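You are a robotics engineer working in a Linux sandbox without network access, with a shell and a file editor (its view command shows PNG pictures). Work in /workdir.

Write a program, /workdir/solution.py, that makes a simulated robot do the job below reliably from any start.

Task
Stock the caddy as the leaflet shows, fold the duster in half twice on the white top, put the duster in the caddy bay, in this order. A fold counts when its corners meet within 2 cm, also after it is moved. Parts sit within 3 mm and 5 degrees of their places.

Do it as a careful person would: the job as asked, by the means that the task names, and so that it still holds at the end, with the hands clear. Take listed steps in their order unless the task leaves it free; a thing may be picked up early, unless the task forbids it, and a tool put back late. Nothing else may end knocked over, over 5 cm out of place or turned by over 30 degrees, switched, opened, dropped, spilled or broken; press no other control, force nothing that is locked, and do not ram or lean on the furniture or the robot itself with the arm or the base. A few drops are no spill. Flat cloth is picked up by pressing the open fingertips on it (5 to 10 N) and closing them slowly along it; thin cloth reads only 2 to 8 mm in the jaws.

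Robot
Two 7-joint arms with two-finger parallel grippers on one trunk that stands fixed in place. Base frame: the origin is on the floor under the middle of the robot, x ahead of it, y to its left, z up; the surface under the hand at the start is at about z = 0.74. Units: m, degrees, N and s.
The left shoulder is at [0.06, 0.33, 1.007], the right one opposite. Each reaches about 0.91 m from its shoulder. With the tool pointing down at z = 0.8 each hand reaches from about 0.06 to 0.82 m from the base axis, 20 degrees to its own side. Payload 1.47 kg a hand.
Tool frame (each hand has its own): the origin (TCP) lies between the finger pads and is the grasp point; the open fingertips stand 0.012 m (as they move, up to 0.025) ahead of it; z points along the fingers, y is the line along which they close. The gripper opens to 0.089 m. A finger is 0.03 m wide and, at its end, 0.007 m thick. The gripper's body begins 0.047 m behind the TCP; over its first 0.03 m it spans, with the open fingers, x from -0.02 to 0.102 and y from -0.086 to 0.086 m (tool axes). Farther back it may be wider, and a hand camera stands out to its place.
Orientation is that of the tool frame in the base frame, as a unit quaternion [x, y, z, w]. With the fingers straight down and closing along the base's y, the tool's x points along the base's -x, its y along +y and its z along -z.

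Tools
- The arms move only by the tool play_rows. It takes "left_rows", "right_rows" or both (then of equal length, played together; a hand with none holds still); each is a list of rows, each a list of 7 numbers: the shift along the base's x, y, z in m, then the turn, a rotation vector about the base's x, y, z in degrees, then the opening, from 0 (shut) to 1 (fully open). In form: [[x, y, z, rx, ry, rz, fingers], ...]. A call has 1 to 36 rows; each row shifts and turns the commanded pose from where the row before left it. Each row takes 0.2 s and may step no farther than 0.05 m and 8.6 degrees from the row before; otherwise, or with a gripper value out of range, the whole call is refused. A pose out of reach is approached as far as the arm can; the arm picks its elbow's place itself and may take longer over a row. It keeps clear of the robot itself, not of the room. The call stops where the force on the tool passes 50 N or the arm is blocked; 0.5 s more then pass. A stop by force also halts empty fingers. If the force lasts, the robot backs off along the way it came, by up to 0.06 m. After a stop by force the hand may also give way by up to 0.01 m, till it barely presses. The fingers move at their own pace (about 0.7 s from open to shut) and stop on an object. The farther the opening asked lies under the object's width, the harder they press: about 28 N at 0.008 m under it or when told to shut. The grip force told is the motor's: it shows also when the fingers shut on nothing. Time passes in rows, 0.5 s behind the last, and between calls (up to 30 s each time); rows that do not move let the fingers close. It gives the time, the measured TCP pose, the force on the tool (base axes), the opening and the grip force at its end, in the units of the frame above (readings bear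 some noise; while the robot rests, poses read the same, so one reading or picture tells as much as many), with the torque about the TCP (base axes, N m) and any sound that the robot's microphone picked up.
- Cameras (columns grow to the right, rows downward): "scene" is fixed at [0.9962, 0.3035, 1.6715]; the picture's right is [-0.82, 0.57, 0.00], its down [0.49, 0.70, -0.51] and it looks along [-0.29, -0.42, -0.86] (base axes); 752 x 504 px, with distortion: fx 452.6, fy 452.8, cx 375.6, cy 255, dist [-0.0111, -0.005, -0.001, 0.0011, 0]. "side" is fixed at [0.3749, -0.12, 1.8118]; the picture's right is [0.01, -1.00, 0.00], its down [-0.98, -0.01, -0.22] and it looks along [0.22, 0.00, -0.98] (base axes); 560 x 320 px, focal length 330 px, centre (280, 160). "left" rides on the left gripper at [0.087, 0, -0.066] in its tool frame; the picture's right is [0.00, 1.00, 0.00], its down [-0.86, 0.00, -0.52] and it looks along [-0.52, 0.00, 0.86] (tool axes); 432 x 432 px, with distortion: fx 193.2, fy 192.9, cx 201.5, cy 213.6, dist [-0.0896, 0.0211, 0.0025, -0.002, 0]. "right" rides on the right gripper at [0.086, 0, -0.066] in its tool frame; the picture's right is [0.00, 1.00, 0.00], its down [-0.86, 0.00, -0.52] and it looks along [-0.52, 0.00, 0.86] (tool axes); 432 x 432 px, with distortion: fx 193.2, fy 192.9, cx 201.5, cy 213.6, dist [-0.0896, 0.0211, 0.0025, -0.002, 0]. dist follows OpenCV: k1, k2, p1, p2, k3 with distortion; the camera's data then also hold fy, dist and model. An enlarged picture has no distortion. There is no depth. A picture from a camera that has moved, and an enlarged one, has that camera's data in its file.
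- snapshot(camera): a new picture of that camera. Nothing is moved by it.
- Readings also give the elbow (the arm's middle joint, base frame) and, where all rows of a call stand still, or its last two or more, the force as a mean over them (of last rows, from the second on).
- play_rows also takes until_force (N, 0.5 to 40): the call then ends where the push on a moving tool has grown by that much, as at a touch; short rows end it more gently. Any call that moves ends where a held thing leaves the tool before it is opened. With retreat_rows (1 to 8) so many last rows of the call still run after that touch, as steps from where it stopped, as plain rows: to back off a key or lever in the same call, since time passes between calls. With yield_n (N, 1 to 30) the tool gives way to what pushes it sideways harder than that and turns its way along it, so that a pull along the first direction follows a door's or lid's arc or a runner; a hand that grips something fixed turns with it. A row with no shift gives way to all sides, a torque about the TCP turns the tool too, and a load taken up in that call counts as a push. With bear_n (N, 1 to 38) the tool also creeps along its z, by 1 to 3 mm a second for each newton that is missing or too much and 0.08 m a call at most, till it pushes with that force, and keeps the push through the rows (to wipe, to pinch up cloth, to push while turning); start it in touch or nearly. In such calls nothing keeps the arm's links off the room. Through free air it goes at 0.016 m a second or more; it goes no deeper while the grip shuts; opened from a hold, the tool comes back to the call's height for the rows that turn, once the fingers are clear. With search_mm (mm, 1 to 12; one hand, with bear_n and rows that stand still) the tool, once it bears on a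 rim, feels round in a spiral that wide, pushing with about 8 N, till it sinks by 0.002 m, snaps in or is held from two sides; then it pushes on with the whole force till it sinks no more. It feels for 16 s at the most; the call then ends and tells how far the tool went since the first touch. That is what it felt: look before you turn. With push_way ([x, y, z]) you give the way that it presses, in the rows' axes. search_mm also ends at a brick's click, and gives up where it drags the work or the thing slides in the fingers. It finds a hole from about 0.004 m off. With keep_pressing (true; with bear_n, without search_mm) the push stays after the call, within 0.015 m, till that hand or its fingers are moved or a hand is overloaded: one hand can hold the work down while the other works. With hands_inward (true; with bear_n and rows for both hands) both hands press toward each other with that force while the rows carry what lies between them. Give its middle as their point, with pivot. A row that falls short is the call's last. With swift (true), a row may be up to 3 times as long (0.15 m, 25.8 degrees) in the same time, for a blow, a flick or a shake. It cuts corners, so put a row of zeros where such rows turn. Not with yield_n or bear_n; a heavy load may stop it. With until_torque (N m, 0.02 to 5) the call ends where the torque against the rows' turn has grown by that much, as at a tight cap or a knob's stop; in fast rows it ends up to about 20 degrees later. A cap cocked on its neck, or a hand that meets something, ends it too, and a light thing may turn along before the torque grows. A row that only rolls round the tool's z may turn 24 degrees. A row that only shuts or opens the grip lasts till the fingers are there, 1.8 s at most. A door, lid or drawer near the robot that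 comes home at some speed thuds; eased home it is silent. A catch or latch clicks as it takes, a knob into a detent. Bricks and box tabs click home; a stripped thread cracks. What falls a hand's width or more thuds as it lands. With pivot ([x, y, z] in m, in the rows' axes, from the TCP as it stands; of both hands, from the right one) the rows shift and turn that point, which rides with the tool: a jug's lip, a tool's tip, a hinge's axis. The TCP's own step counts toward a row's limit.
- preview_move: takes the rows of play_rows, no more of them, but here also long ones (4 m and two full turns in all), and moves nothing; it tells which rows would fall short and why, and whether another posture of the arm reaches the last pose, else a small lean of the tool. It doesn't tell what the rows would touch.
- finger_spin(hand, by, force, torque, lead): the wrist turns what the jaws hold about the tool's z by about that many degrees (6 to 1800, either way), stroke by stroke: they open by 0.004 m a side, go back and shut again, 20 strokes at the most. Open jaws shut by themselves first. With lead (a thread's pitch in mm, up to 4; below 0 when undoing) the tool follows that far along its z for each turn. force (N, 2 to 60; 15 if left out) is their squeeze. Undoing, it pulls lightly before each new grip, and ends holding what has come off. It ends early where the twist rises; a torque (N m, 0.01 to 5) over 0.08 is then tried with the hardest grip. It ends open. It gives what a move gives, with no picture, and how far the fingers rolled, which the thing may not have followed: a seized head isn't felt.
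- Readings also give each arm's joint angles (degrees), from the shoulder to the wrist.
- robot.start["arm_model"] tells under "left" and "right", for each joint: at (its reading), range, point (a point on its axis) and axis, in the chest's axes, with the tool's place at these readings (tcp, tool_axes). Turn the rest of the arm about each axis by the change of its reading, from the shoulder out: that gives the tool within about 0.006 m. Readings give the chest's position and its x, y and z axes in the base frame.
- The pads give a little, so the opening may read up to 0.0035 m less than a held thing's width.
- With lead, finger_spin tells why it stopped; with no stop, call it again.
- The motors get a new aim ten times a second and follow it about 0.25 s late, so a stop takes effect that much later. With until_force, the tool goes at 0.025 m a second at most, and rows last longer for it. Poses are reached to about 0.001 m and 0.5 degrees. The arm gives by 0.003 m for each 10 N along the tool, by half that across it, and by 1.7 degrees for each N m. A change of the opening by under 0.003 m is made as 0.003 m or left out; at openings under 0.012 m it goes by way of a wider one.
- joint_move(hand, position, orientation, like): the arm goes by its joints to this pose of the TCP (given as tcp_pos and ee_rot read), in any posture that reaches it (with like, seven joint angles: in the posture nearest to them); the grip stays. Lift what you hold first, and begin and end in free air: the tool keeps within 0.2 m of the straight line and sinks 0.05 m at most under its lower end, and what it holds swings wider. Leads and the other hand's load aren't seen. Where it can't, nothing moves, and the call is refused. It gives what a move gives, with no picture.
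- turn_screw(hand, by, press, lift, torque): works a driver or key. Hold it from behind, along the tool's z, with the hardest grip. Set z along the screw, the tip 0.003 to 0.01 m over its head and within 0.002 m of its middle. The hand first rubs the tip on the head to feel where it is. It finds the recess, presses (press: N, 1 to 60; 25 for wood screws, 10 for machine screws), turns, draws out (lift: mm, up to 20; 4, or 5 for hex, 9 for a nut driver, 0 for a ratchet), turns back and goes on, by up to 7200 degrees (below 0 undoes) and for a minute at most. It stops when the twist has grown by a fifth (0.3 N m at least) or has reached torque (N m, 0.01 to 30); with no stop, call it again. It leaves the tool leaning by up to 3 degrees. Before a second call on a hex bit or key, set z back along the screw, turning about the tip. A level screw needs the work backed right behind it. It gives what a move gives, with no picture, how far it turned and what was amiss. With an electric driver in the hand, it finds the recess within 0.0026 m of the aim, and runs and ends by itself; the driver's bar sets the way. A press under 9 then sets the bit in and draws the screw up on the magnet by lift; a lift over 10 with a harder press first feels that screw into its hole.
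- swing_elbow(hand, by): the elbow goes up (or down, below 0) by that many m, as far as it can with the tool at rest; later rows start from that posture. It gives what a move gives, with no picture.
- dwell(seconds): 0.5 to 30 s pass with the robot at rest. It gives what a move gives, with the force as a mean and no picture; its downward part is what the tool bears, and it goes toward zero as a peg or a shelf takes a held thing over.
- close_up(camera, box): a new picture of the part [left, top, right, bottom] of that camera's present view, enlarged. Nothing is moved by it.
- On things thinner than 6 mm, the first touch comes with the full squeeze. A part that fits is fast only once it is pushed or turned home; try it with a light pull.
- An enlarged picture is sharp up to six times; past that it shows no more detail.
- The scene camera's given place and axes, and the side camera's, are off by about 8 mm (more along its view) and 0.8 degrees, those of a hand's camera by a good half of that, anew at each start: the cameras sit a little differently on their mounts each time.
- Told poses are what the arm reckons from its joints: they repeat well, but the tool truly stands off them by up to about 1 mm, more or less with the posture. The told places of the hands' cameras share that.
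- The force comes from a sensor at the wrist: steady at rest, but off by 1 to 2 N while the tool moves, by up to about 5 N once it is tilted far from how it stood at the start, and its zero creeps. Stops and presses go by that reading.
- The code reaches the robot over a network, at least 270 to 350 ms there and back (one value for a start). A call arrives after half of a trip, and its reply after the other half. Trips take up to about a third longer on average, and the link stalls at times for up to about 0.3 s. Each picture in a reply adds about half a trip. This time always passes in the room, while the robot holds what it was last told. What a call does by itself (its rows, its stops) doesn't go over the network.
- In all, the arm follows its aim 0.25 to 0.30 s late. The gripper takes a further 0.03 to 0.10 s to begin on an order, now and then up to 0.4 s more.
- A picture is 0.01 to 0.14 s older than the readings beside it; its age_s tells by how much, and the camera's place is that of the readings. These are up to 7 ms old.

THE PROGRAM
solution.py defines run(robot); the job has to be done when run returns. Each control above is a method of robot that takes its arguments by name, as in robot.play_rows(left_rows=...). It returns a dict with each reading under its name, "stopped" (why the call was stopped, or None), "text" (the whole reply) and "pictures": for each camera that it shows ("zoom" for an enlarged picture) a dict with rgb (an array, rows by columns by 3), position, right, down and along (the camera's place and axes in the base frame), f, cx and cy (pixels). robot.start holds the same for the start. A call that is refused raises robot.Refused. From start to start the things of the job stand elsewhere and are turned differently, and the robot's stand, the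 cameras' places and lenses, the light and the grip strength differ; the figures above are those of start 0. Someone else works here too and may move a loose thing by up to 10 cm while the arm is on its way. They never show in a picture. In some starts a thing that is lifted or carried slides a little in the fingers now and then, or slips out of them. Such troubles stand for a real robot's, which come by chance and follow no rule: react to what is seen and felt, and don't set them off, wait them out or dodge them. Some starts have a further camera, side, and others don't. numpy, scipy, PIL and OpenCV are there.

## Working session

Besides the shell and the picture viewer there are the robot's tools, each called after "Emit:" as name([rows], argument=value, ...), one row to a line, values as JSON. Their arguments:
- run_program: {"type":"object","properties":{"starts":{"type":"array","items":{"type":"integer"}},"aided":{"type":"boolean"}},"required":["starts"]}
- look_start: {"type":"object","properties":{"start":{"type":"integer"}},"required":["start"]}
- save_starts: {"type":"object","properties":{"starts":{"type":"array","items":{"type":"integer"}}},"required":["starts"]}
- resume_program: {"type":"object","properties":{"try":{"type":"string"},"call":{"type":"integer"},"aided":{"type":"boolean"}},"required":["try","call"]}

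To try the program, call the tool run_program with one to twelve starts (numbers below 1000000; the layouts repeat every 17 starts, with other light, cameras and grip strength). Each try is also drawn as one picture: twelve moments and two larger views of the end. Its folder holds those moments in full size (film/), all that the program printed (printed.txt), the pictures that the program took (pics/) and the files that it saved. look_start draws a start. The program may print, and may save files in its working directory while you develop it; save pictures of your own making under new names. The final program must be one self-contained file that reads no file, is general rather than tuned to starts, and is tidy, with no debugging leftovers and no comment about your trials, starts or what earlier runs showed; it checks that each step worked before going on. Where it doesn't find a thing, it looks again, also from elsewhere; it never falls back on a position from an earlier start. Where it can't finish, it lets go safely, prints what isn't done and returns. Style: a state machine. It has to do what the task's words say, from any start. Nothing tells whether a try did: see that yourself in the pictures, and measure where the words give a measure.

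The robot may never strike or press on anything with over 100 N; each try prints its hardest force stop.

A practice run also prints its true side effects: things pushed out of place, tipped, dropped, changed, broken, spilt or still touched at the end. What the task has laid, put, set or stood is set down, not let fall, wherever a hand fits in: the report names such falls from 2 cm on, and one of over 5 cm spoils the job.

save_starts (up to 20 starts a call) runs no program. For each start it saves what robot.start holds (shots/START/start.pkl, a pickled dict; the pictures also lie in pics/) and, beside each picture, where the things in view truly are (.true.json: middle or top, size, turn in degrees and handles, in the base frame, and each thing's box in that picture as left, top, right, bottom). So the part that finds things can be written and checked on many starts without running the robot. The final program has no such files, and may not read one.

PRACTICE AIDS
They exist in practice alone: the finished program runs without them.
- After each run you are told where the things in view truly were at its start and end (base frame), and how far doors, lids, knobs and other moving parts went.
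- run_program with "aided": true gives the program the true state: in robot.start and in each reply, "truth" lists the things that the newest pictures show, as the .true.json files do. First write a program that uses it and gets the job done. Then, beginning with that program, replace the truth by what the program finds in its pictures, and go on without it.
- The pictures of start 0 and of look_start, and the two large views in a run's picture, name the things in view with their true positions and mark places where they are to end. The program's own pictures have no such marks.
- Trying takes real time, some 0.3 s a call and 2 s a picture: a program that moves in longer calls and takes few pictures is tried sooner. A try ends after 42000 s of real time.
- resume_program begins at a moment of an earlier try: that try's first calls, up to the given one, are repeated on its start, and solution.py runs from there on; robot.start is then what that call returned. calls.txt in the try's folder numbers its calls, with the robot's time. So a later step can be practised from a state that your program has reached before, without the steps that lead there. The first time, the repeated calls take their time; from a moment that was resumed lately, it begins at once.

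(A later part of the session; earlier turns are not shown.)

```bash
cd /workdir; mkdir -p v; python3 -c "
import pickle,json,numpy as np,cv2
ims=[]
for i in range(17):
    s=pickle.load(open(f'shots/{i}/start.pkl','rb'))
    T={}
    for c in s['pictures']:
        for t in json.load(open(f'shots/{i}/pics/000_{c}.true.json'))['things']:
            T[(t['name'],tuple(t.get('centre',t.get('top'))))]=t
    print('---',i,list(s['pictures']),s['left_tcp_pos'],s['right_tcp_pos'],s['chest position'],s['pictures']['scene']['position'],s['pictures']['scene']['f'],s['pictures']['left']['f'])
    for k,t in T.items():
        print('   ',{a:b for a,b in t.items() if a not in('box','tilt','foot_top_z')})
    im=s['pictures']['scene']['rgb'].copy()
    cv2.putText(im,str(i),(10,30),0,1,(255,0,0),2)
    ims.append(im)
ims.append(ims[0]*0)
for k in range(3):
    a=ims[k*6:k*6+6]
    cv2.imwrite(f'v/scenes{k}.png',np.vstack([np.hstack(a[0:2]),np.hstack(a[2:4]),np.hstack(a[4:6])])[:,:,::-1])
" | cut -c1-260
```

```text
--- 0 ['scene', 'right', 'left', 'side'] [0.4465, 0.1199, 1.0385] [0.6022, -0.2871, 1.0077] [-0.0001, -0.0, 1.007] [0.9962 0.3035 1.6715] 452.6 193.2
    {'name': 'spare capacitor', 'centre': [0.53, -0.204, 0.766], 'size': [0.027, 0.027, 0.052], 'yaw': -77.0}
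    {'name': 'spare capacitor', 'centre': [0.597, -0.179, 0.766], 'size': [0.027, 0.027, 0.052], 'yaw': -100.0}
    {'name': 'spare capacitor', 'centre': [0.543, -0.076, 0.766], 'size': [0.027, 0.027, 0.052], 'yaw': -68.0}
    {'name': 'spare capacitor', 'centre': [0.641, 0.015, 0.766], 'size': [0.027, 0.027, 0.052], 'yaw': -92.0}
    {'name': 'spare capacitor', 'centre': [0.717, -0.109, 0.766], 'size': [0.027, 0.027, 0.052], 'yaw': -126.0}
    {'name': 'spare bearing', 'centre': [0.538, -0.142, 0.745], 'size': [0.032, 0.032, 0.01], 'yaw': -66.0}
    {'name': 'spare bearing', 'centre': [0.692, -0.05, 0.745], 'size': [0.032, 0.032, 0.01], 'yaw': -89.0}
    {'name': 'spare bearing', 'centre': [0.626, -0.114, 0.745], 'size': [0.032, 0.032, 0.01], 'yaw': -80.0}
    {'name': 'rubber bobbin', 'centre': [0.56, -0.011, 0.753], 'size': [0.031, 0.031, 0.026], 'yaw': -83.0}
    {'name': 'rubber bobbin', 'centre': [0.682, -0.19, 0.753], 'size': [0.031, 0.031, 0.026], 'yaw': -89.0}
    {'name': 'duster', 'centre': [0.671, 0.211, 0.761], 'corners': [[0.737, 0.276, 0.759], [0.588, 0.315, 0.744], [0.641, 0.116, 0.747], [0.786, 0.159, 0.742]], 'top_z': 0.803, 'own_corners': [[0.72, 0.25, 0.741], [0.786, 0.159, 0.742], [0.646, 0.246, 0.792], 
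    {'name': 'white top', 'top': [0.845, -0.065, 0.74], 'size': [1.21, 0.69], 'yaw': -90.0}
    {'name': 'caddy bay', 'top': [0.649, -0.375, 0.746], 'size': [0.238, 0.211], 'yaw': -90.0}
    {'name': 'wooden caddy', 'centre': [0.71, -0.375, 0.769], 'size': [0.25, 0.345, 0.058], 'yaw': -90.0}
--- 1 ['scene', 'right', 'left', 'side'] [0.4419, 0.1365, 0.9995] [0.4875, -0.2179, 1.0023] [0.0002, 0.0001, 1.007] [ 0.3777 -0.8557  1.4553] 589.2 193.2
    {'name': 'spare capacitor', 'centre': [0.579, -0.215, 0.766], 'size': [0.027, 0.027, 0.052], 'yaw': -86.0}
    {'name': 'spare capacitor', 'centre': [0.614, -0.169, 0.766], 'size': [0.027, 0.027, 0.052], 'yaw': -72.0}
    {'name': 'spare capacitor', 'centre': [0.562, -0.079, 0.766], 'size': [0.027, 0.027, 0.052], 'yaw': -84.0}
    {'name': 'spare capacitor', 'centre': [0.717, 0.067, 0.766], 'size': [0.027, 0.027, 0.052], 'yaw': -66.0}
    {'name': 'spare capacitor', 'centre': [0.699, -0.122, 0.766], 'size': [0.027, 0.027, 0.052], 'yaw': -102.0}
    {'name': 'spare bearing', 'centre': [0.687, -0.037, 0.745], 'size': [0.032, 0.032, 0.01], 'yaw': -79.0}
    {'name': 'spare bearing', 'centre': [0.759, -0.164, 0.745], 'size': [0.032, 0.032, 0.01], 'yaw': -69.0}
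    {'name': 'spare bearing', 'centre': [0.75, 0.007, 0.745], 'size': [0.032, 0.032, 0.01], 'yaw': -61.0}
    {'name': 'rubber bobbin', 'centre': [0.647, 0.057, 0.753], 'size': [0.031, 0.031, 0.026], 'yaw': -66.0}
    {'name': 'rubber bobbin', 'centre': [0.703, -0.19, 0.753], 'size': [0.031, 0.031, 0.026], 'yaw': -94.0}
    {'name': 'duster', 'centre': [0.671, 0.211, 0.761], 'corners': [[0.737, 0.276, 0.759], [0.588, 0.315, 0.744], [0.641, 0.116, 0.747], [0.786, 0.159, 0.742]], 'top_z': 0.803, 'own_corners': [[0.72, 0.25, 0.741], [0.786, 0.159, 0.742], [0.646, 0.246, 0.792], 
    {'name': 'white top', 'top': [0.845, -0.065, 0.74], 'size': [1.21, 0.69], 'yaw': -90.0}
    {'name': 'caddy bay', 'top': [0.649, -0.375, 0.746], 'size': [0.238, 0.211], 'yaw': -90.0}
    {'name': 'wooden caddy', 'centre': [0.71, -0.375, 0.769], 'size': [0.25, 0.345, 0.058], 'yaw': -90.0}
--- 2 ['scene', 'right', 'left', 'side'] [0.4276, 0.177, 1.0216] [0.3971, -0.2384, 1.09] [0.0002, 0.0, 1.0069] [ 0.4968 -0.9837  1.4016] 617.2 193.2
    {'name': 'spare capacitor', 'centre': [0.63, -0.081, 0.766], 'size': [0.027, 0.027, 0.052], 'yaw': -117.0}
    {'name': 'spare capacitor', 'centre': [0.622, -0.154, 0.766], 'size': [0.027, 0.027, 0.052], 'yaw': -89.0}
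    {'name': 'spare capacitor', 'centre': [0.704, -0.001, 0.766], 'size': [0.027, 0.027, 0.052], 'yaw': -84.0}
    {'name': 'spare capacitor', 'centre': [0.651, 0.044, 0.766], 'size': [0.027, 0.027, 0.052], 'yaw': -57.0}
    {'name': 'spare capacitor', 'centre': [0.758, -0.216, 0.766], 'size': [0.027, 0.027, 0.052], 'yaw': -73.0}
    {'name': 'spare bearing', 'centre': [0.546, -0.13, 0.745], 'size': [0.032, 0.032, 0.01], 'yaw': -67.0}
    {'name': 'spare bearing', 'centre': [0.695, -0.066, 0.745], 'size': [0.032, 0.032, 0.01], 'yaw': -104.0}
    {'name': 'spare bearing', 'centre': [0.767, -0.116, 0.745], 'size': [0.032, 0.032, 0.01], 'yaw': -64.0}
    {'name': 'rubber bobbin', 'centre': [0.574, -0.046, 0.753], 'size': [0.031, 0.031, 0.026], 'yaw': -102.0}
    {'name': 'rubber bobbin', 'centre': [0.702, -0.204, 0.753], 'size': [0.031, 0.031, 0.026], 'yaw': -101.0}
    {'name': 'duster', 'centre': [0.671, 0.211, 0.761], 'corners': [[0.737, 0.276, 0.759], [0.588, 0.315, 0.744], [0.641, 0.116, 0.747], [0.786, 0.159, 0.742]], 'top_z': 0.803, 'own_corners': [[0.72, 0.25, 0.741], [0.786, 0.159, 0.742], [0.646, 0.246, 0.792], 
    {'name': 'white top', 'top': [0.845, -0.065, 0.74], 'size': [1.21, 0.69], 'yaw': -90.0}
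    {'name': 'caddy bay', 'top': [0.649, -0.375, 0.746], 'size': [0.238, 0.211], 'yaw': -90.0}
--- 3 ['scene', 'right', 'left', 'side'] [0.431, 0.1671, 1.0578] [0.4, -0.2339, 1.0495] [-0.0001, 0.0, 1.007] [ 0.413  -0.7972  1.4957] 545.2 193.2
    {'name': 'spare capacitor', 'centre': [0.548, -0.193, 0.766], 'size': [0.027, 0.027, 0.052], 'yaw': -87.0}
    {'name': 'spare capacitor', 'centre': [0.653, -0.166, 0.766], 'size': [0.027, 0.027, 0.052], 'yaw': -114.0}
    {'name': 'spare capacitor', 'centre': [0.678, 0.064, 0.766], 'size': [0.027, 0.027, 0.052], 'yaw': -128.0}
    {'name': 'spare capacitor', 'centre': [0.766, -0.102, 0.766], 'size': [0.027, 0.027, 0.052], 'yaw': -54.0}
    {'name': 'spare capacitor', 'centre': [0.764, -0.191, 0.766], 'size': [0.027, 0.027, 0.052], 'yaw': -120.0}
    {'name': 'spare bearing', 'centre': [0.706, -0.071, 0.745], 'size': [0.032, 0.032, 0.01], 'yaw': -85.0}
    {'name': 'spare bearing', 'centre': [0.596, -0.124, 0.745], 'size': [0.032, 0.032, 0.01], 'yaw': -72.0}
    {'name': 'spare bearing', 'centre': [0.54, -0.128, 0.745], 'size': [0.032, 0.032, 0.01], 'yaw': -92.0}
    {'name': 'rubber bobbin', 'centre': [0.624, -0.019, 0.753], 'size': [0.031, 0.031, 0.026], 'yaw': -110.0}
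    {'name': 'rubber bobbin', 'centre': [0.822, -0.156, 0.753], 'size': [0.031, 0.031, 0.026], 'yaw': -71.0}
    {'name': 'duster', 'centre': [0.671, 0.211, 0.761], 'corners': [[0.737, 0.276, 0.759], [0.588, 0.315, 0.744], [0.641, 0.116, 0.747], [0.786, 0.159, 0.742]], 'top_z': 0.803, 'own_corners': [[0.72, 0.25, 0.741], [0.786, 0.159, 0.742], [0.646, 0.246, 0.792], 
    {'name': 'white top', 'top': [0.845, -0.065, 0.74], 'size': [1.21, 0.69], 'yaw': -90.0}
    {'name': 'caddy bay', 'top': [0.649, -0.375, 0.746], 'size': [0.238, 0.211], 'yaw': -90.0}
--- 4 ['scene', 'right', 'left', 'side'] [0.491, 0.2103, 0.998] [0.5353, -0.2124, 0.9944] [-0.0001, -0.0002, 1.007] [ 0.4726 -0.8846  1.4821] 614.5 193.2
    {'name': 'spare capacitor', 'centre': [0.636, -0.142, 0.766], 'size': [0.027, 0.027, 0.052], 'yaw': -112.0}
    {'name': 'spare capacitor', 'centre': [0.608, -0.211, 0.766], 'size': [0.027, 0.027, 0.052], 'yaw': -108.0}
    {'name': 'spare capacitor', 'centre': [0.57, -0.075, 0.766], 'size': [0.027, 0.027, 0.052], 'yaw': -87.0}
    {'name': 'spare capacitor', 'centre': [0.752, -0.113, 0.766], 'size': [0.027, 0.027, 0.052], 'yaw': -59.0}
    {'name': 'spare capacitor', 'centre': [0.695, -0.098, 0.766], 'size': [0.027, 0.027, 0.052], 'yaw': -87.0}
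    {'name': 'spare bearing', 'centre': [0.571, -0.146, 0.745], 'size': [0.032, 0.032, 0.01], 'yaw': -111.0}
    {'name': 'spare bearing', 'centre': [0.701, -0.045, 0.745], 'size': [0.032, 0.032, 0.01], 'yaw': -53.0}
    {'name': 'spare bearing', 'centre': [0.632, -0.068, 0.745], 'size': [0.032, 0.032, 0.01], 'yaw': -124.0}
    {'name': 'rubber bobbin', 'centre': [0.562, 0.015, 0.753], 'size': [0.031, 0.031, 0.026], 'yaw': -125.0}
    {'name': 'rubber bobbin', 'centre': [0.689, -0.184, 0.753], 'size': [0.031, 0.031, 0.026], 'yaw': -107.0}
    {'name': 'duster', 'centre': [0.671, 0.211, 0.761], 'corners': [[0.737, 0.276, 0.759], [0.588, 0.315, 0.744], [0.641, 0.116, 0.747], [0.786, 0.159, 0.742]], 'top_z': 0.803, 'own_corners': [[0.72, 0.25, 0.741], [0.786, 0.159, 0.742], [0.646, 0.246, 0.792], 
    {'name': 'white top', 'top': [0.845, -0.065, 0.74], 'size': [1.21, 0.69], 'yaw': -90.0}
    {'name': 'caddy bay', 'top': [0.649, -0.375, 0.746], 'size': [0.238, 0.211], 'yaw': -90.0}
    {'name': 'wooden caddy', 'centre': [0.71, -0.375, 0.769], 'size': [0.25, 0.345, 0.058], 'yaw': -90.0}
--- 5 ['scene', 'right', 'left', 'side'] [0.4396, 0.1441, 1.0344] [0.363, -0.147, 1.0831] [-0.0001, -0.0, 1.0069] [ 0.3078 -1.1205  1.6333] 666.6 193.2
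    {'name': 'spare capacitor', 'centre': [0.654, -0.118, 0.766], 'size': [0.027, 0.027, 0.052], 'yaw': -117.0}
    {'name': 'spare capacitor', 'centre': [0.648, -0.212, 0.766], 'size': [0.027, 0.027, 0.052], 'yaw': -85.0}
    {'name': 'spare capacitor', 'centre': [0.63, -0.054, 0.766], 'size': [0.027, 0.027, 0.052], 'yaw': -76.0}
    {'name': 'spare capacitor', 'centre': [0.628, 0.006, 0.766], 'size': [0.027, 0.027, 0.052], 'yaw': -57.0}
    {'name': 'spare capacitor', 'centre': [0.737, -0.125, 0.766], 'size': [0.027, 0.027, 0.052], 'yaw': -104.0}
    {'name': 'spare bearing', 'centre': [0.551, -0.143, 0.745], 'size': [0.032, 0.032, 0.01], 'yaw': -98.0}
    {'name': 'spare bearing', 'centre': [0.732, -0.071, 0.745], 'size': [0.032, 0.032, 0.01], 'yaw': -122.0}
    {'name': 'spare bearing', 'centre': [0.752, -0.188, 0.745], 'size': [0.032, 0.032, 0.01], 'yaw': -77.0}
    {'name': 'rubber bobbin', 'centre': [0.566, -0.075, 0.753], 'size': [0.031, 0.031, 0.026], 'yaw': -108.0}
    {'name': 'rubber bobbin', 'centre': [0.785, -0.1, 0.753], 'size': [0.031, 0.031, 0.026], 'yaw': -90.0}
    {'name': 'duster', 'centre': [0.671, 0.211, 0.761], 'corners': [[0.737, 0.276, 0.759], [0.588, 0.315, 0.744], [0.641, 0.116, 0.747], [0.786, 0.159, 0.742]], 'top_z': 0.803, 'own_corners': [[0.72, 0.25, 0.741], [0.786, 0.159, 0.742], [0.646, 0.246, 0.792], 
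    {'name': 'white top', 'top': [0.845, -0.065, 0.74], 'size': [1.21, 0.69], 'yaw': -90.0}
    {'name': 'caddy bay', 'top': [0.649, -0.375, 0.746], 'size': [0.238, 0.211], 'yaw': -90.0}
--- 6 ['scene', 'right', 'left', 'side'] [0.434, 0.1588, 1.0544] [0.4075, -0.2183, 1.0393] [0.0001, -0.0001, 1.007] [ 0.5192 -0.7027  1.6161] 524.0 193.2
    {'name': 'spare capacitor', 'centre': [0.542, -0.207, 0.766], 'size': [0.027, 0.027, 0.052], 'yaw': -85.0}
    {'name': 'spare capacitor', 'centre': [0.588, -0.213, 0.766], 'size': [0.027, 0.027, 0.052], 'yaw': -94.0}
    {'name': 'spare capacitor', 'centre': [0.668, -0.069, 0.766], 'size': [0.027, 0.027, 0.052], 'yaw': -91.0}
    {'name': 'spare capacitor', 'centre': [0.686, 0.042, 0.766], 'size': [0.027, 0.027, 0.052], 'yaw': -109.0}
    {'name': 'spare capacitor', 'centre': [0.692, -0.143, 0.766], 'size': [0.027, 0.027, 0.052], 'yaw': -90.0}
    {'name': 'spare bearing', 'centre': [0.584, -0.136, 0.745], 'size': [0.032, 0.032, 0.01], 'yaw': -94.0}
    {'name': 'spare bearing', 'centre': [0.642, -0.127, 0.745], 'size': [0.032, 0.032, 0.01], 'yaw': -71.0}
    {'name': 'spare bearing', 'centre': [0.702, -0.014, 0.745], 'size': [0.032, 0.032, 0.01], 'yaw': -74.0}
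    {'name': 'rubber bobbin', 'centre': [0.587, -0.027, 0.753], 'size': [0.031, 0.031, 0.026], 'yaw': -70.0}
    {'name': 'rubber bobbin', 'centre': [0.656, -0.2, 0.753], 'size': [0.031, 0.031, 0.026], 'yaw': -76.0}
    {'name': 'duster', 'centre': [0.671, 0.211, 0.761], 'corners': [[0.737, 0.276, 0.759], [0.588, 0.315, 0.744], [0.641, 0.116, 0.747], [0.786, 0.159, 0.742]], 'top_z': 0.803, 'own_corners': [[0.72, 0.25, 0.741], [0.786, 0.159, 0.742], [0.646, 0.246, 0.792], 
    {'name': 'white top', 'top': [0.845, -0.065, 0.74], 'size': [1.21, 0.69], 'yaw': -90.0}
    {'name': 'caddy bay', 'top': [0.649, -0.375, 0.746], 'size': [0.238, 0.211], 'yaw': -90.0}
--- 7 ['scene', 'right', 'left', 'side'] [0.3814, 0.0888, 1.0814] [0.4065, -0.2227, 1.0417] [0.0001, -0.0002, 1.0069] [ 0.4421 -0.7539  1.5905] 556.6 193.2
    {'name': 'spare capacitor', 'centre': [0.561, -0.218, 0.766], 'size': [0.027, 0.027, 0.052], 'yaw': -85.0}
    {'name': 'spare capacitor', 'centre': [0.648, -0.207, 0.766], 'size': [0.027, 0.027, 0.052], 'yaw': -61.0}
    {'name': 'spare capacitor', 'centre': [0.597, -0.07, 0.766], 'size': [0.027, 0.027, 0.052], 'yaw': -101.0}
    {'name': 'spare capacitor', 'centre': [0.749, -0.069, 0.766], 'size': [0.027, 0.027, 0.052], 'yaw': -81.0}
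    {'name': 'spare capacitor', 'centre': [0.76, -0.175, 0.766], 'size': [0.027, 0.027, 0.052], 'yaw': -119.0}
    {'name': 'spare bearing', 'centre': [0.576, -0.139, 0.745], 'size': [0.032, 0.032, 0.01], 'yaw': -58.0}
    {'name': 'spare bearing', 'centre': [0.647, -0.137, 0.745], 'size': [0.032, 0.032, 0.01], 'yaw': -109.0}
    {'name': 'spare bearing', 'centre': [0.698, -0.052, 0.745], 'size': [0.032, 0.032, 0.01], 'yaw': -93.0}
    {'name': 'rubber bobbin', 'centre': [0.573, -0.012, 0.753], 'size': [0.031, 0.031, 0.026], 'yaw': -65.0}
    {'name': 'rubber bobbin', 'centre': [0.705, -0.163, 0.753], 'size': [0.031, 0.031, 0.026], 'yaw': -113.0}
    {'name': 'duster', 'centre': [0.671, 0.211, 0.761], 'corners': [[0.737, 0.276, 0.759], [0.588, 0.315, 0.744], [0.641, 0.116, 0.747], [0.786, 0.159, 0.742]], 'top_z': 0.803, 'own_corners': [[0.72, 0.25, 0.741], [0.786, 0.159, 0.742], [0.646, 0.246, 0.792], 
    {'name': 'white top', 'top': [0.845, -0.065, 0.74], 'size': [1.21, 0.69], 'yaw': -90.0}
    {'name': 'caddy bay', 'top': [0.649, -0.375, 0.746], 'size': [0.238, 0.211], 'yaw': -90.0}
--- 8 ['scene', 'right', 'left', 'side'] [0.3774, 0.1024, 1.0807] [0.4215, -0.1906, 1.0417] [-0.0001, -0.0001, 1.0069] [ 0.2397 -0.78    1.433 ] 587.9 193.2
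    {'name': 'spare capacitor', 'centre': [0.588, -0.136, 0.766], 'size': [0.027, 0.027, 0.052], 'yaw': -88.0}
    {'name': 'spare capacitor', 'centre': [0.623, -0.209, 0.766], 'size': [0.027, 0.027, 0.052], 'yaw': -94.0}
    {'name': 'spare capacitor', 'centre': [0.583, -0.075, 0.766], 'size': [0.027, 0.027, 0.052], 'yaw': -66.0}
    {'name': 'spare capacitor', 'centre': [0.655, -0.052, 0.766], 'size': [0.027, 0.027, 0.052], 'yaw': -114.0}
    {'name': 'spare capacitor', 'centre': [0.739, -0.106, 0.766], 'size': [0.027, 0.027, 0.052], 'yaw': -76.0}
    {'name': 'spare bearing', 'centre': [0.534, -0.13, 0.745], 'size': [0.032, 0.032, 0.01], 'yaw': -76.0}
    {'name': 'spare bearing', 'centre': [0.717, -0.041, 0.745], 'size': [0.032, 0.032, 0.01], 'yaw': -115.0}
    {'name': 'spare bearing', 'centre': [0.748, 0.026, 0.745], 'size': [0.032, 0.032, 0.01], 'yaw': -65.0}
    {'name': 'rubber bobbin', 'centre': [0.541, 0.033, 0.753], 'size': [0.031, 0.031, 0.026], 'yaw': -64.0}
    {'name': 'rubber bobbin', 'centre': [0.757, -0.169, 0.753], 'size': [0.031, 0.031, 0.026], 'yaw': -66.0}
    {'name': 'duster', 'centre': [0.671, 0.211, 0.761], 'corners': [[0.737, 0.276, 0.759], [0.588, 0.315, 0.744], [0.641, 0.116, 0.747], [0.786, 0.159, 0.742]], 'top_z': 0.803, 'own_corners': [[0.72, 0.25, 0.741], [0.786, 0.159, 0.742], [0.646, 0.246, 0.792], 
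    {'name': 'white top', 'top': [0.845, -0.065, 0.74], 'size': [1.21, 0.69], 'yaw': -90.0}
    {'name': 'caddy bay', 'top': [0.649, -0.375, 0.746], 'size': [0.238, 0.211], 'yaw': -90.0}
--- 9 ['scene', 'right', 'left', 'side'] [0.4304, 0.1714, 1.062] [0.3831, -0.2602, 1.0923] [0.0, 0.0002, 1.007] [ 0.2985 -0.8079  1.9371] 666.6 193.2
    {'name': 'spare capacitor', 'centre': [0.556, -0.219, 0.766], 'size': [0.027, 0.027, 0.052], 'yaw': -99.0}
    {'name': 'spare capacitor', 'centre': [0.62, -0.219, 0.766], 'size': [0.027, 0.027, 0.052], 'yaw': -94.0}
    {'name': 'spare capacitor', 'centre': [0.706, -0.058, 0.766], 'size': [0.027, 0.027, 0.052], 'yaw': -105.0}
    {'name': 'spare capacitor', 'centre': [0.63, -0.08, 0.766], 'size': [0.027, 0.027, 0.052], 'yaw': -93.0}
    {'name': 'spare capacitor', 'centre': [0.81, -0.203, 0.766], 'size': [0.027, 0.027, 0.052], 'yaw': -104.0}
    {'name': 'spare bearing', 'centre': [0.554, -0.125, 0.745], 'size': [0.032, 0.032, 0.01], 'yaw': -76.0}
    {'name': 'spare bearing', 'centre': [0.753, -0.141, 0.745], 'size': [0.032, 0.032, 0.01], 'yaw': -80.0}
    {'name': 'spare bearing', 'centre': [0.656, -0.144, 0.745], 'size': [0.032, 0.032, 0.01], 'yaw': -94.0}
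    {'name': 'rubber bobbin', 'centre': [0.595, -0.02, 0.753], 'size': [0.031, 0.031, 0.026], 'yaw': -90.0}
    {'name': 'rubber bobbin', 'centre': [0.685, -0.212, 0.753], 'size': [0.031, 0.031, 0.026], 'yaw': -97.0}
    {'name': 'duster', 'centre': [0.671, 0.211, 0.761], 'corners': [[0.737, 0.276, 0.759], [0.588, 0.315, 0.744], [0.641, 0.116, 0.747], [0.786, 0.159, 0.742]], 'top_z': 0.803, 'own_corners': [[0.72, 0.25, 0.741], [0.786, 0.159, 0.742], [0.646, 0.246, 0.792], 
    {'name': 'white top', 'top': [0.845, -0.065, 0.74], 'size': [1.21, 0.69], 'yaw': -90.0}
    {'name': 'caddy bay', 'top': [0.649, -0.375, 0.746], 'size': [0.238, 0.211], 'yaw': -90.0}
--- 10 ['scene', 'right', 'left', 'side'] [0.4426, 0.1358, 0.993] [0.5176, -0.3521, 1.0139] [0.0, 0.0002, 1.007] [0.7776 0.6527 1.4866] 527.3 193.2
    {'name': 'spare capacitor', 'centre': [0.572, -0.195, 0.766], 'size': [0.027, 0.027, 0.052], 'yaw': -98.0}
    {'name': 'spare capacitor', 'centre': [0.757, -0.123, 0.766], 'size': [0.027, 0.027, 0.052], 'yaw': -105.0}
    {'name': 'spare capacitor', 'centre': [0.549, -0.072, 0.766], 'size': [0.027, 0.027, 0.052], 'yaw': -66.0}
    {'name': 'spare capacitor', 'centre': [0.635, 0.04, 0.766], 'size': [0.027, 0.027, 0.052], 'yaw': -106.0}
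    {'name': 'spare capacitor', 'centre': [0.709, -0.127, 0.766], 'size': [0.027, 0.027, 0.052], 'yaw': -91.0}
    {'name': 'spare bearing', 'centre': [0.56, -0.139, 0.745], 'size': [0.032, 0.032, 0.01], 'yaw': -72.0}
    {'name': 'spare bearing', 'centre': [0.645, -0.141, 0.745], 'size': [0.032, 0.032, 0.01], 'yaw': -124.0}
    {'name': 'spare bearing', 'centre': [0.724, -0.056, 0.745], 'size': [0.032, 0.032, 0.01], 'yaw': -74.0}
    {'name': 'rubber bobbin', 'centre': [0.646, -0.024, 0.753], 'size': [0.031, 0.031, 0.026], 'yaw': -84.0}
    {'name': 'rubber bobbin', 'centre': [0.807, -0.126, 0.753], 'size': [0.031, 0.031, 0.026], 'yaw': -99.0}
    {'name': 'duster', 'centre': [0.671, 0.211, 0.761], 'corners': [[0.737, 0.276, 0.759], [0.588, 0.315, 0.744], [0.641, 0.116, 0.747], [0.786, 0.159, 0.742]], 'top_z': 0.803, 'own_corners': [[0.72, 0.25, 0.741], [0.786, 0.159, 0.742], [0.646, 0.246, 0.792], 
    {'name': 'white top', 'top': [0.845, -0.065, 0.74], 'size': [1.21, 0.69], 'yaw': -90.0}
    {'name': 'caddy bay', 'top': [0.649, -0.375, 0.746], 'size': [0.238, 0.211], 'yaw': -90.0}
    {'name': 'wooden caddy', 'centre': [0.71, -0.375, 0.769], 'size': [0.25, 0.345, 0.058], 'yaw': -90.0}
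--- 11 ['scene', 'right', 'left', 'side'] [0.3628, 0.1475, 1.0885] [0.4243, -0.185, 1.0054] [-0.0001, -0.0001, 1.0069] [ 0.3901 -0.7936  1.4757] 544.2 193.2
    {'name': 'spare capacitor', 'centre': [0.596, -0.123, 0.766], 'size': [0.027, 0.027, 0.052], 'yaw': -112.0}
    {'name': 'spare capacitor', 'centre': [0.619, -0.211, 0.766], 'size': [0.027, 0.027, 0.052], 'yaw': -123.0}
    {'name': 'spare capacitor', 'centre': [0.541, -0.205, 0.766], 'size': [0.027, 0.027, 0.052], 'yaw': -72.0}
    {'name': 'spare capacitor', 'centre': [0.664, 0.048, 0.766], 'size': [0.027, 0.027, 0.052], 'yaw': -122.0}
    {'name': 'spare capacitor', 'centre': [0.733, -0.141, 0.766], 'size': [0.027, 0.027, 0.052], 'yaw': -78.0}
    {'name': 'spare bearing', 'centre': [0.534, -0.131, 0.745], 'size': [0.032, 0.032, 0.01], 'yaw': -95.0}
    {'name': 'spare bearing', 'centre': [0.728, -0.028, 0.745], 'size': [0.032, 0.032, 0.01], 'yaw': -54.0}
    {'name': 'spare bearing', 'centre': [0.654, -0.125, 0.745], 'size': [0.032, 0.032, 0.01], 'yaw': -88.0}
    {'name': 'rubber bobbin', 'centre': [0.645, -0.041, 0.753], 'size': [0.031, 0.031, 0.026], 'yaw': -110.0}
    {'name': 'rubber bobbin', 'centre': [0.72, -0.203, 0.753], 'size': [0.031, 0.031, 0.026], 'yaw': -109.0}
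    {'name': 'duster', 'centre': [0.671, 0.211, 0.761], 'corners': [[0.737, 0.276, 0.759], [0.588, 0.315, 0.744], [0.641, 0.116, 0.747], [0.786, 0.159, 0.742]], 'top_z': 0.803, 'own_corners': [[0.72, 0.25, 0.741], [0.786, 0.159, 0.742], [0.646, 0.246, 0.792], 
    {'name': 'white top', 'top': [0.845, -0.065, 0.74], 'size': [1.21, 0.69], 'yaw': -90.0}
    {'name': 'caddy bay', 'top': [0.649, -0.375, 0.746], 'size': [0.238, 0.211], 'yaw': -90.0}
--- 12 ['scene', 'right', 'left', 'side'] [0.4223, 0.1893, 1.0064] [0.4224, -0.1888, 1.0827] [0.0, 0.0, 1.0069] [ 0.517  -0.793   1.5183] 524.3 193.2
    {'name': 'spare capacitor', 'centre': [0.626, -0.135, 0.766], 'size': [0.027, 0.027, 0.052], 'yaw': -100.0}
    {'name': 'spare capacitor', 'centre': [0.628, -0.212, 0.766], 'size': [0.027, 0.027, 0.052], 'yaw': -128.0}
    {'name': 'spare capacitor', 'centre': [0.555, -0.073, 0.766], 'size': [0.027, 0.027, 0.052], 'yaw': -95.0}
    {'name': 'spare capacitor', 'centre': [0.648, -0.006, 0.766], 'size': [0.027, 0.027, 0.052], 'yaw': -81.0}
    {'name': 'spare capacitor', 'centre': [0.695, -0.151, 0.766], 'size': [0.027, 0.027, 0.052], 'yaw': -104.0}
    {'name': 'spare bearing', 'centre': [0.534, -0.127, 0.745], 'size': [0.032, 0.032, 0.01], 'yaw': -100.0}
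    {'name': 'spare bearing', 'centre': [0.745, -0.012, 0.745], 'size': [0.032, 0.032, 0.01], 'yaw': -65.0}
    {'name': 'spare bearing', 'centre': [0.631, -0.071, 0.745], 'size': [0.032, 0.032, 0.01], 'yaw': -94.0}
    {'name': 'rubber bobbin', 'centre': [0.561, -0.013, 0.753], 'size': [0.031, 0.031, 0.026], 'yaw': -84.0}
    {'name': 'rubber bobbin', 'centre': [0.768, -0.165, 0.753], 'size': [0.031, 0.031, 0.026], 'yaw': -124.0}
    {'name': 'duster', 'centre': [0.671, 0.211, 0.761], 'corners': [[0.737, 0.276, 0.759], [0.588, 0.315, 0.744], [0.641, 0.116, 0.747], [0.786, 0.159, 0.742]], 'top_z': 0.803, 'own_corners': [[0.72, 0.25, 0.741], [0.786, 0.159, 0.742], [0.646, 0.246, 0.792], 
    {'name': 'white top', 'top': [0.845, -0.065, 0.74], 'size': [1.21, 0.69], 'yaw': -90.0}
    {'name': 'caddy bay', 'top': [0.649, -0.375, 0.746], 'size': [0.238, 0.211], 'yaw': -90.0}
--- 13 ['scene', 'right', 'left', 'side'] [0.3811, 0.0921, 1.0787] [0.531, -0.2311, 0.9893] [0.0002, -0.0001, 1.007] [0.3063 0.4675 1.5759] 646.1 193.2
    {'name': 'spare capacitor', 'centre': [0.55, -0.203, 0.766], 'size': [0.027, 0.027, 0.052], 'yaw': -97.0}
    {'name': 'spare capacitor', 'centre': [0.642, -0.153, 0.766], 'size': [0.027, 0.027, 0.052], 'yaw': -94.0}
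    {'name': 'spare capacitor', 'centre': [0.526, -0.056, 0.766], 'size': [0.027, 0.027, 0.052], 'yaw': -86.0}
    {'name': 'spare capacitor', 'centre': [0.688, 0.065, 0.766], 'size': [0.027, 0.027, 0.052], 'yaw': -92.0}
    {'name': 'spare capacitor', 'centre': [0.758, -0.186, 0.766], 'size': [0.027, 0.027, 0.052], 'yaw': -87.0}
    {'name': 'spare bearing', 'centre': [0.572, -0.149, 0.745], 'size': [0.032, 0.032, 0.01], 'yaw': -81.0}
    {'name': 'spare bearing', 'centre': [0.757, -0.111, 0.745], 'size': [0.032, 0.032, 0.01], 'yaw': -69.0}
    {'name': 'spare bearing', 'centre': [0.651, -0.095, 0.745], 'size': [0.032, 0.032, 0.01], 'yaw': -98.0}
    {'name': 'rubber bobbin', 'centre': [0.576, 0.038, 0.753], 'size': [0.031, 0.031, 0.026], 'yaw': -71.0}
    {'name': 'rubber bobbin', 'centre': [0.697, -0.164, 0.753], 'size': [0.031, 0.031, 0.026], 'yaw': -87.0}
    {'name': 'duster', 'centre': [0.671, 0.211, 0.761], 'corners': [[0.737, 0.276, 0.759], [0.588, 0.315, 0.744], [0.641, 0.116, 0.747], [0.786, 0.159, 0.742]], 'top_z': 0.803, 'own_corners': [[0.72, 0.25, 0.741], [0.786, 0.159, 0.742], [0.646, 0.246, 0.792], 
    {'name': 'white top', 'top': [0.845, -0.065, 0.74], 'size': [1.21, 0.69], 'yaw': -90.0}
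    {'name': 'caddy bay', 'top': [0.649, -0.375, 0.746], 'size': [0.238, 0.211], 'yaw': -90.0}
    {'name': 'wooden caddy', 'centre': [0.71, -0.375, 0.769], 'size': [0.25, 0.345, 0.058], 'yaw': -90.0}
--- 14 ['scene', 'right', 'left', 'side'] [0.372, 0.1238, 1.0912] [0.385, -0.2567, 1.0683] [0.0001, -0.0001, 1.0071] [ 0.254  -0.7642  1.4364] 580.9 193.2
    {'name': 'spare capacitor', 'centre': [0.552, -0.203, 0.766], 'size': [0.027, 0.027, 0.052], 'yaw': -100.0}
    {'name': 'spare capacitor', 'centre': [0.628, -0.201, 0.766], 'size': [0.027, 0.027, 0.052], 'yaw': -102.0}
    {'name': 'spare capacitor', 'centre': [0.653, -0.119, 0.766], 'size': [0.027, 0.027, 0.052], 'yaw': -87.0}
    {'name': 'spare capacitor', 'centre': [0.656, 0.033, 0.766], 'size': [0.027, 0.027, 0.052], 'yaw': -95.0}
    {'name': 'spare capacitor', 'centre': [0.713, -0.129, 0.766], 'size': [0.027, 0.027, 0.052], 'yaw': -98.0}
    {'name': 'spare bearing', 'centre': [0.582, -0.145, 0.745], 'size': [0.032, 0.032, 0.01], 'yaw': -76.0}
    {'name': 'spare bearing', 'centre': [0.719, -0.061, 0.745], 'size': [0.032, 0.032, 0.01], 'yaw': -113.0}
    {'name': 'spare bearing', 'centre': [0.657, -0.068, 0.745], 'size': [0.032, 0.032, 0.01], 'yaw': -64.0}
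    {'name': 'rubber bobbin', 'centre': [0.568, -0.008, 0.753], 'size': [0.031, 0.031, 0.026], 'yaw': -118.0}
    {'name': 'rubber bobbin', 'centre': [0.698, -0.202, 0.753], 'size': [0.031, 0.031, 0.026], 'yaw': -98.0}
    {'name': 'duster', 'centre': [0.671, 0.211, 0.761], 'corners': [[0.737, 0.276, 0.759], [0.588, 0.315, 0.744], [0.641, 0.116, 0.747], [0.786, 0.159, 0.742]], 'top_z': 0.803, 'own_corners': [[0.72, 0.25, 0.741], [0.786, 0.159, 0.742], [0.646, 0.246, 0.792], 
    {'name': 'white top', 'top': [0.845, -0.065, 0.74], 'size': [1.21, 0.69], 'yaw': -90.0}
    {'name': 'caddy bay', 'top': [0.649, -0.375, 0.746], 'size': [0.238, 0.211], 'yaw': -90.0}
--- 15 ['scene', 'right', 'left', 'side'] [0.3691, 0.1318, 1.0879] [0.3878, -0.2535, 1.0599] [-0.0, 0.0, 1.0069] [ 0.4707 -0.773   1.5775] 546.2 193.2
    {'name': 'spare capacitor', 'centre': [0.549, -0.18, 0.766], 'size': [0.027, 0.027, 0.052], 'yaw': -81.0}
    {'name': 'spare capacitor', 'centre': [0.623, -0.212, 0.766], 'size': [0.027, 0.027, 0.052], 'yaw': -97.0}
    {'name': 'spare capacitor', 'centre': [0.572, -0.08, 0.766], 'size': [0.027, 0.027, 0.052], 'yaw': -71.0}
    {'name': 'spare capacitor', 'centre': [0.648, -0.065, 0.766], 'size': [0.027, 0.027, 0.052], 'yaw': -79.0}
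    {'name': 'spare capacitor', 'centre': [0.717, -0.15, 0.766], 'size': [0.027, 0.027, 0.052], 'yaw': -108.0}
    {'name': 'spare bearing', 'centre': [0.539, -0.13, 0.745], 'size': [0.032, 0.032, 0.01], 'yaw': -90.0}
    {'name': 'spare bearing', 'centre': [0.646, -0.133, 0.745], 'size': [0.032, 0.032, 0.01], 'yaw': -81.0}
    {'name': 'spare bearing', 'centre': [0.736, 0.015, 0.745], 'size': [0.032, 0.032, 0.01], 'yaw': -97.0}
    {'name': 'rubber bobbin', 'centre': [0.547, -0.019, 0.753], 'size': [0.031, 0.031, 0.026], 'yaw': -89.0}
    {'name': 'rubber bobbin', 'centre': [0.784, -0.167, 0.753], 'size': [0.031, 0.031, 0.026], 'yaw': -115.0}
    {'name': 'duster', 'centre': [0.671, 0.211, 0.761], 'corners': [[0.737, 0.276, 0.759], [0.588, 0.315, 0.744], [0.641, 0.116, 0.747], [0.786, 0.159, 0.742]], 'top_z': 0.803, 'own_corners': [[0.72, 0.25, 0.741], [0.786, 0.159, 0.742], [0.646, 0.246, 0.792], 
    {'name': 'white top', 'top': [0.845, -0.065, 0.74], 'size': [1.21, 0.69], 'yaw': -90.0}
    {'name': 'caddy bay', 'top': [0.649, -0.375, 0.746], 'size': [0.238, 0.211], 'yaw': -90.0}
--- 16 ['scene', 'right', 'left', 'side'] [0.425, 0.1835, 1.0024] [0.4737, -0.2129, 0.9867] [0.0001, 0.0002, 1.0069] [ 0.0631 -1.4184  1.8555] 666.6 193.2
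    {'name': 'spare capacitor', 'centre': [0.656, -0.096, 0.766], 'size': [0.027, 0.027, 0.052], 'yaw': -75.0}
    {'name': 'spare capacitor', 'centre': [0.649, -0.203, 0.766], 'size': [0.027, 0.027, 0.052], 'yaw': -90.0}
    {'name': 'spare capacitor', 'centre': [0.693, -0.012, 0.766], 'size': [0.027, 0.027, 0.052], 'yaw': -108.0}
    {'name': 'spare capacitor', 'centre': [0.675, 0.042, 0.766], 'size': [0.027, 0.027, 0.052], 'yaw': -58.0}
    {'name': 'spare capacitor', 'centre': [0.707, -0.139, 0.766], 'size': [0.027, 0.027, 0.052], 'yaw': -62.0}
    {'name': 'spare bearing', 'centre': [0.555, -0.141, 0.745], 'size': [0.032, 0.032, 0.01], 'yaw': -88.0}
    {'name': 'spare bearing', 'centre': [0.62, -0.151, 0.745], 'size': [0.032, 0.032, 0.01], 'yaw': -77.0}
    {'name': 'spare bearing', 'centre': [0.719, -0.071, 0.745], 'size': [0.032, 0.032, 0.01], 'yaw': -111.0}
    {'name': 'rubber bobbin', 'centre': [0.588, -0.086, 0.753], 'size': [0.031, 0.031, 0.026], 'yaw': -58.0}
    {'name': 'rubber bobbin', 'centre': [0.81, -0.178, 0.753], 'size': [0.031, 0.031, 0.026], 'yaw': -115.0}
    {'name': 'duster', 'centre': [0.671, 0.211, 0.761], 'corners': [[0.737, 0.276, 0.759], [0.588, 0.315, 0.744], [0.641, 0.116, 0.747], [0.786, 0.159, 0.742]], 'top_z': 0.803, 'own_corners': [[0.72, 0.25, 0.741], [0.786, 0.159, 0.742], [0.646, 0.246, 0.792], 
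    {'name': 'white top', 'top': [0.845, -0.065, 0.74], 'size': [1.21, 0.69], 'yaw': -90.0}
    {'name': 'caddy bay', 'top': [0.649, -0.375, 0.746], 'size': [0.238, 0.211], 'yaw': -90.0}
    {'name': 'wooden caddy', 'centre': [0.71, -0.375, 0.769], 'size': [0.25, 0.345, 0.058], 'yaw': -90.0}
```

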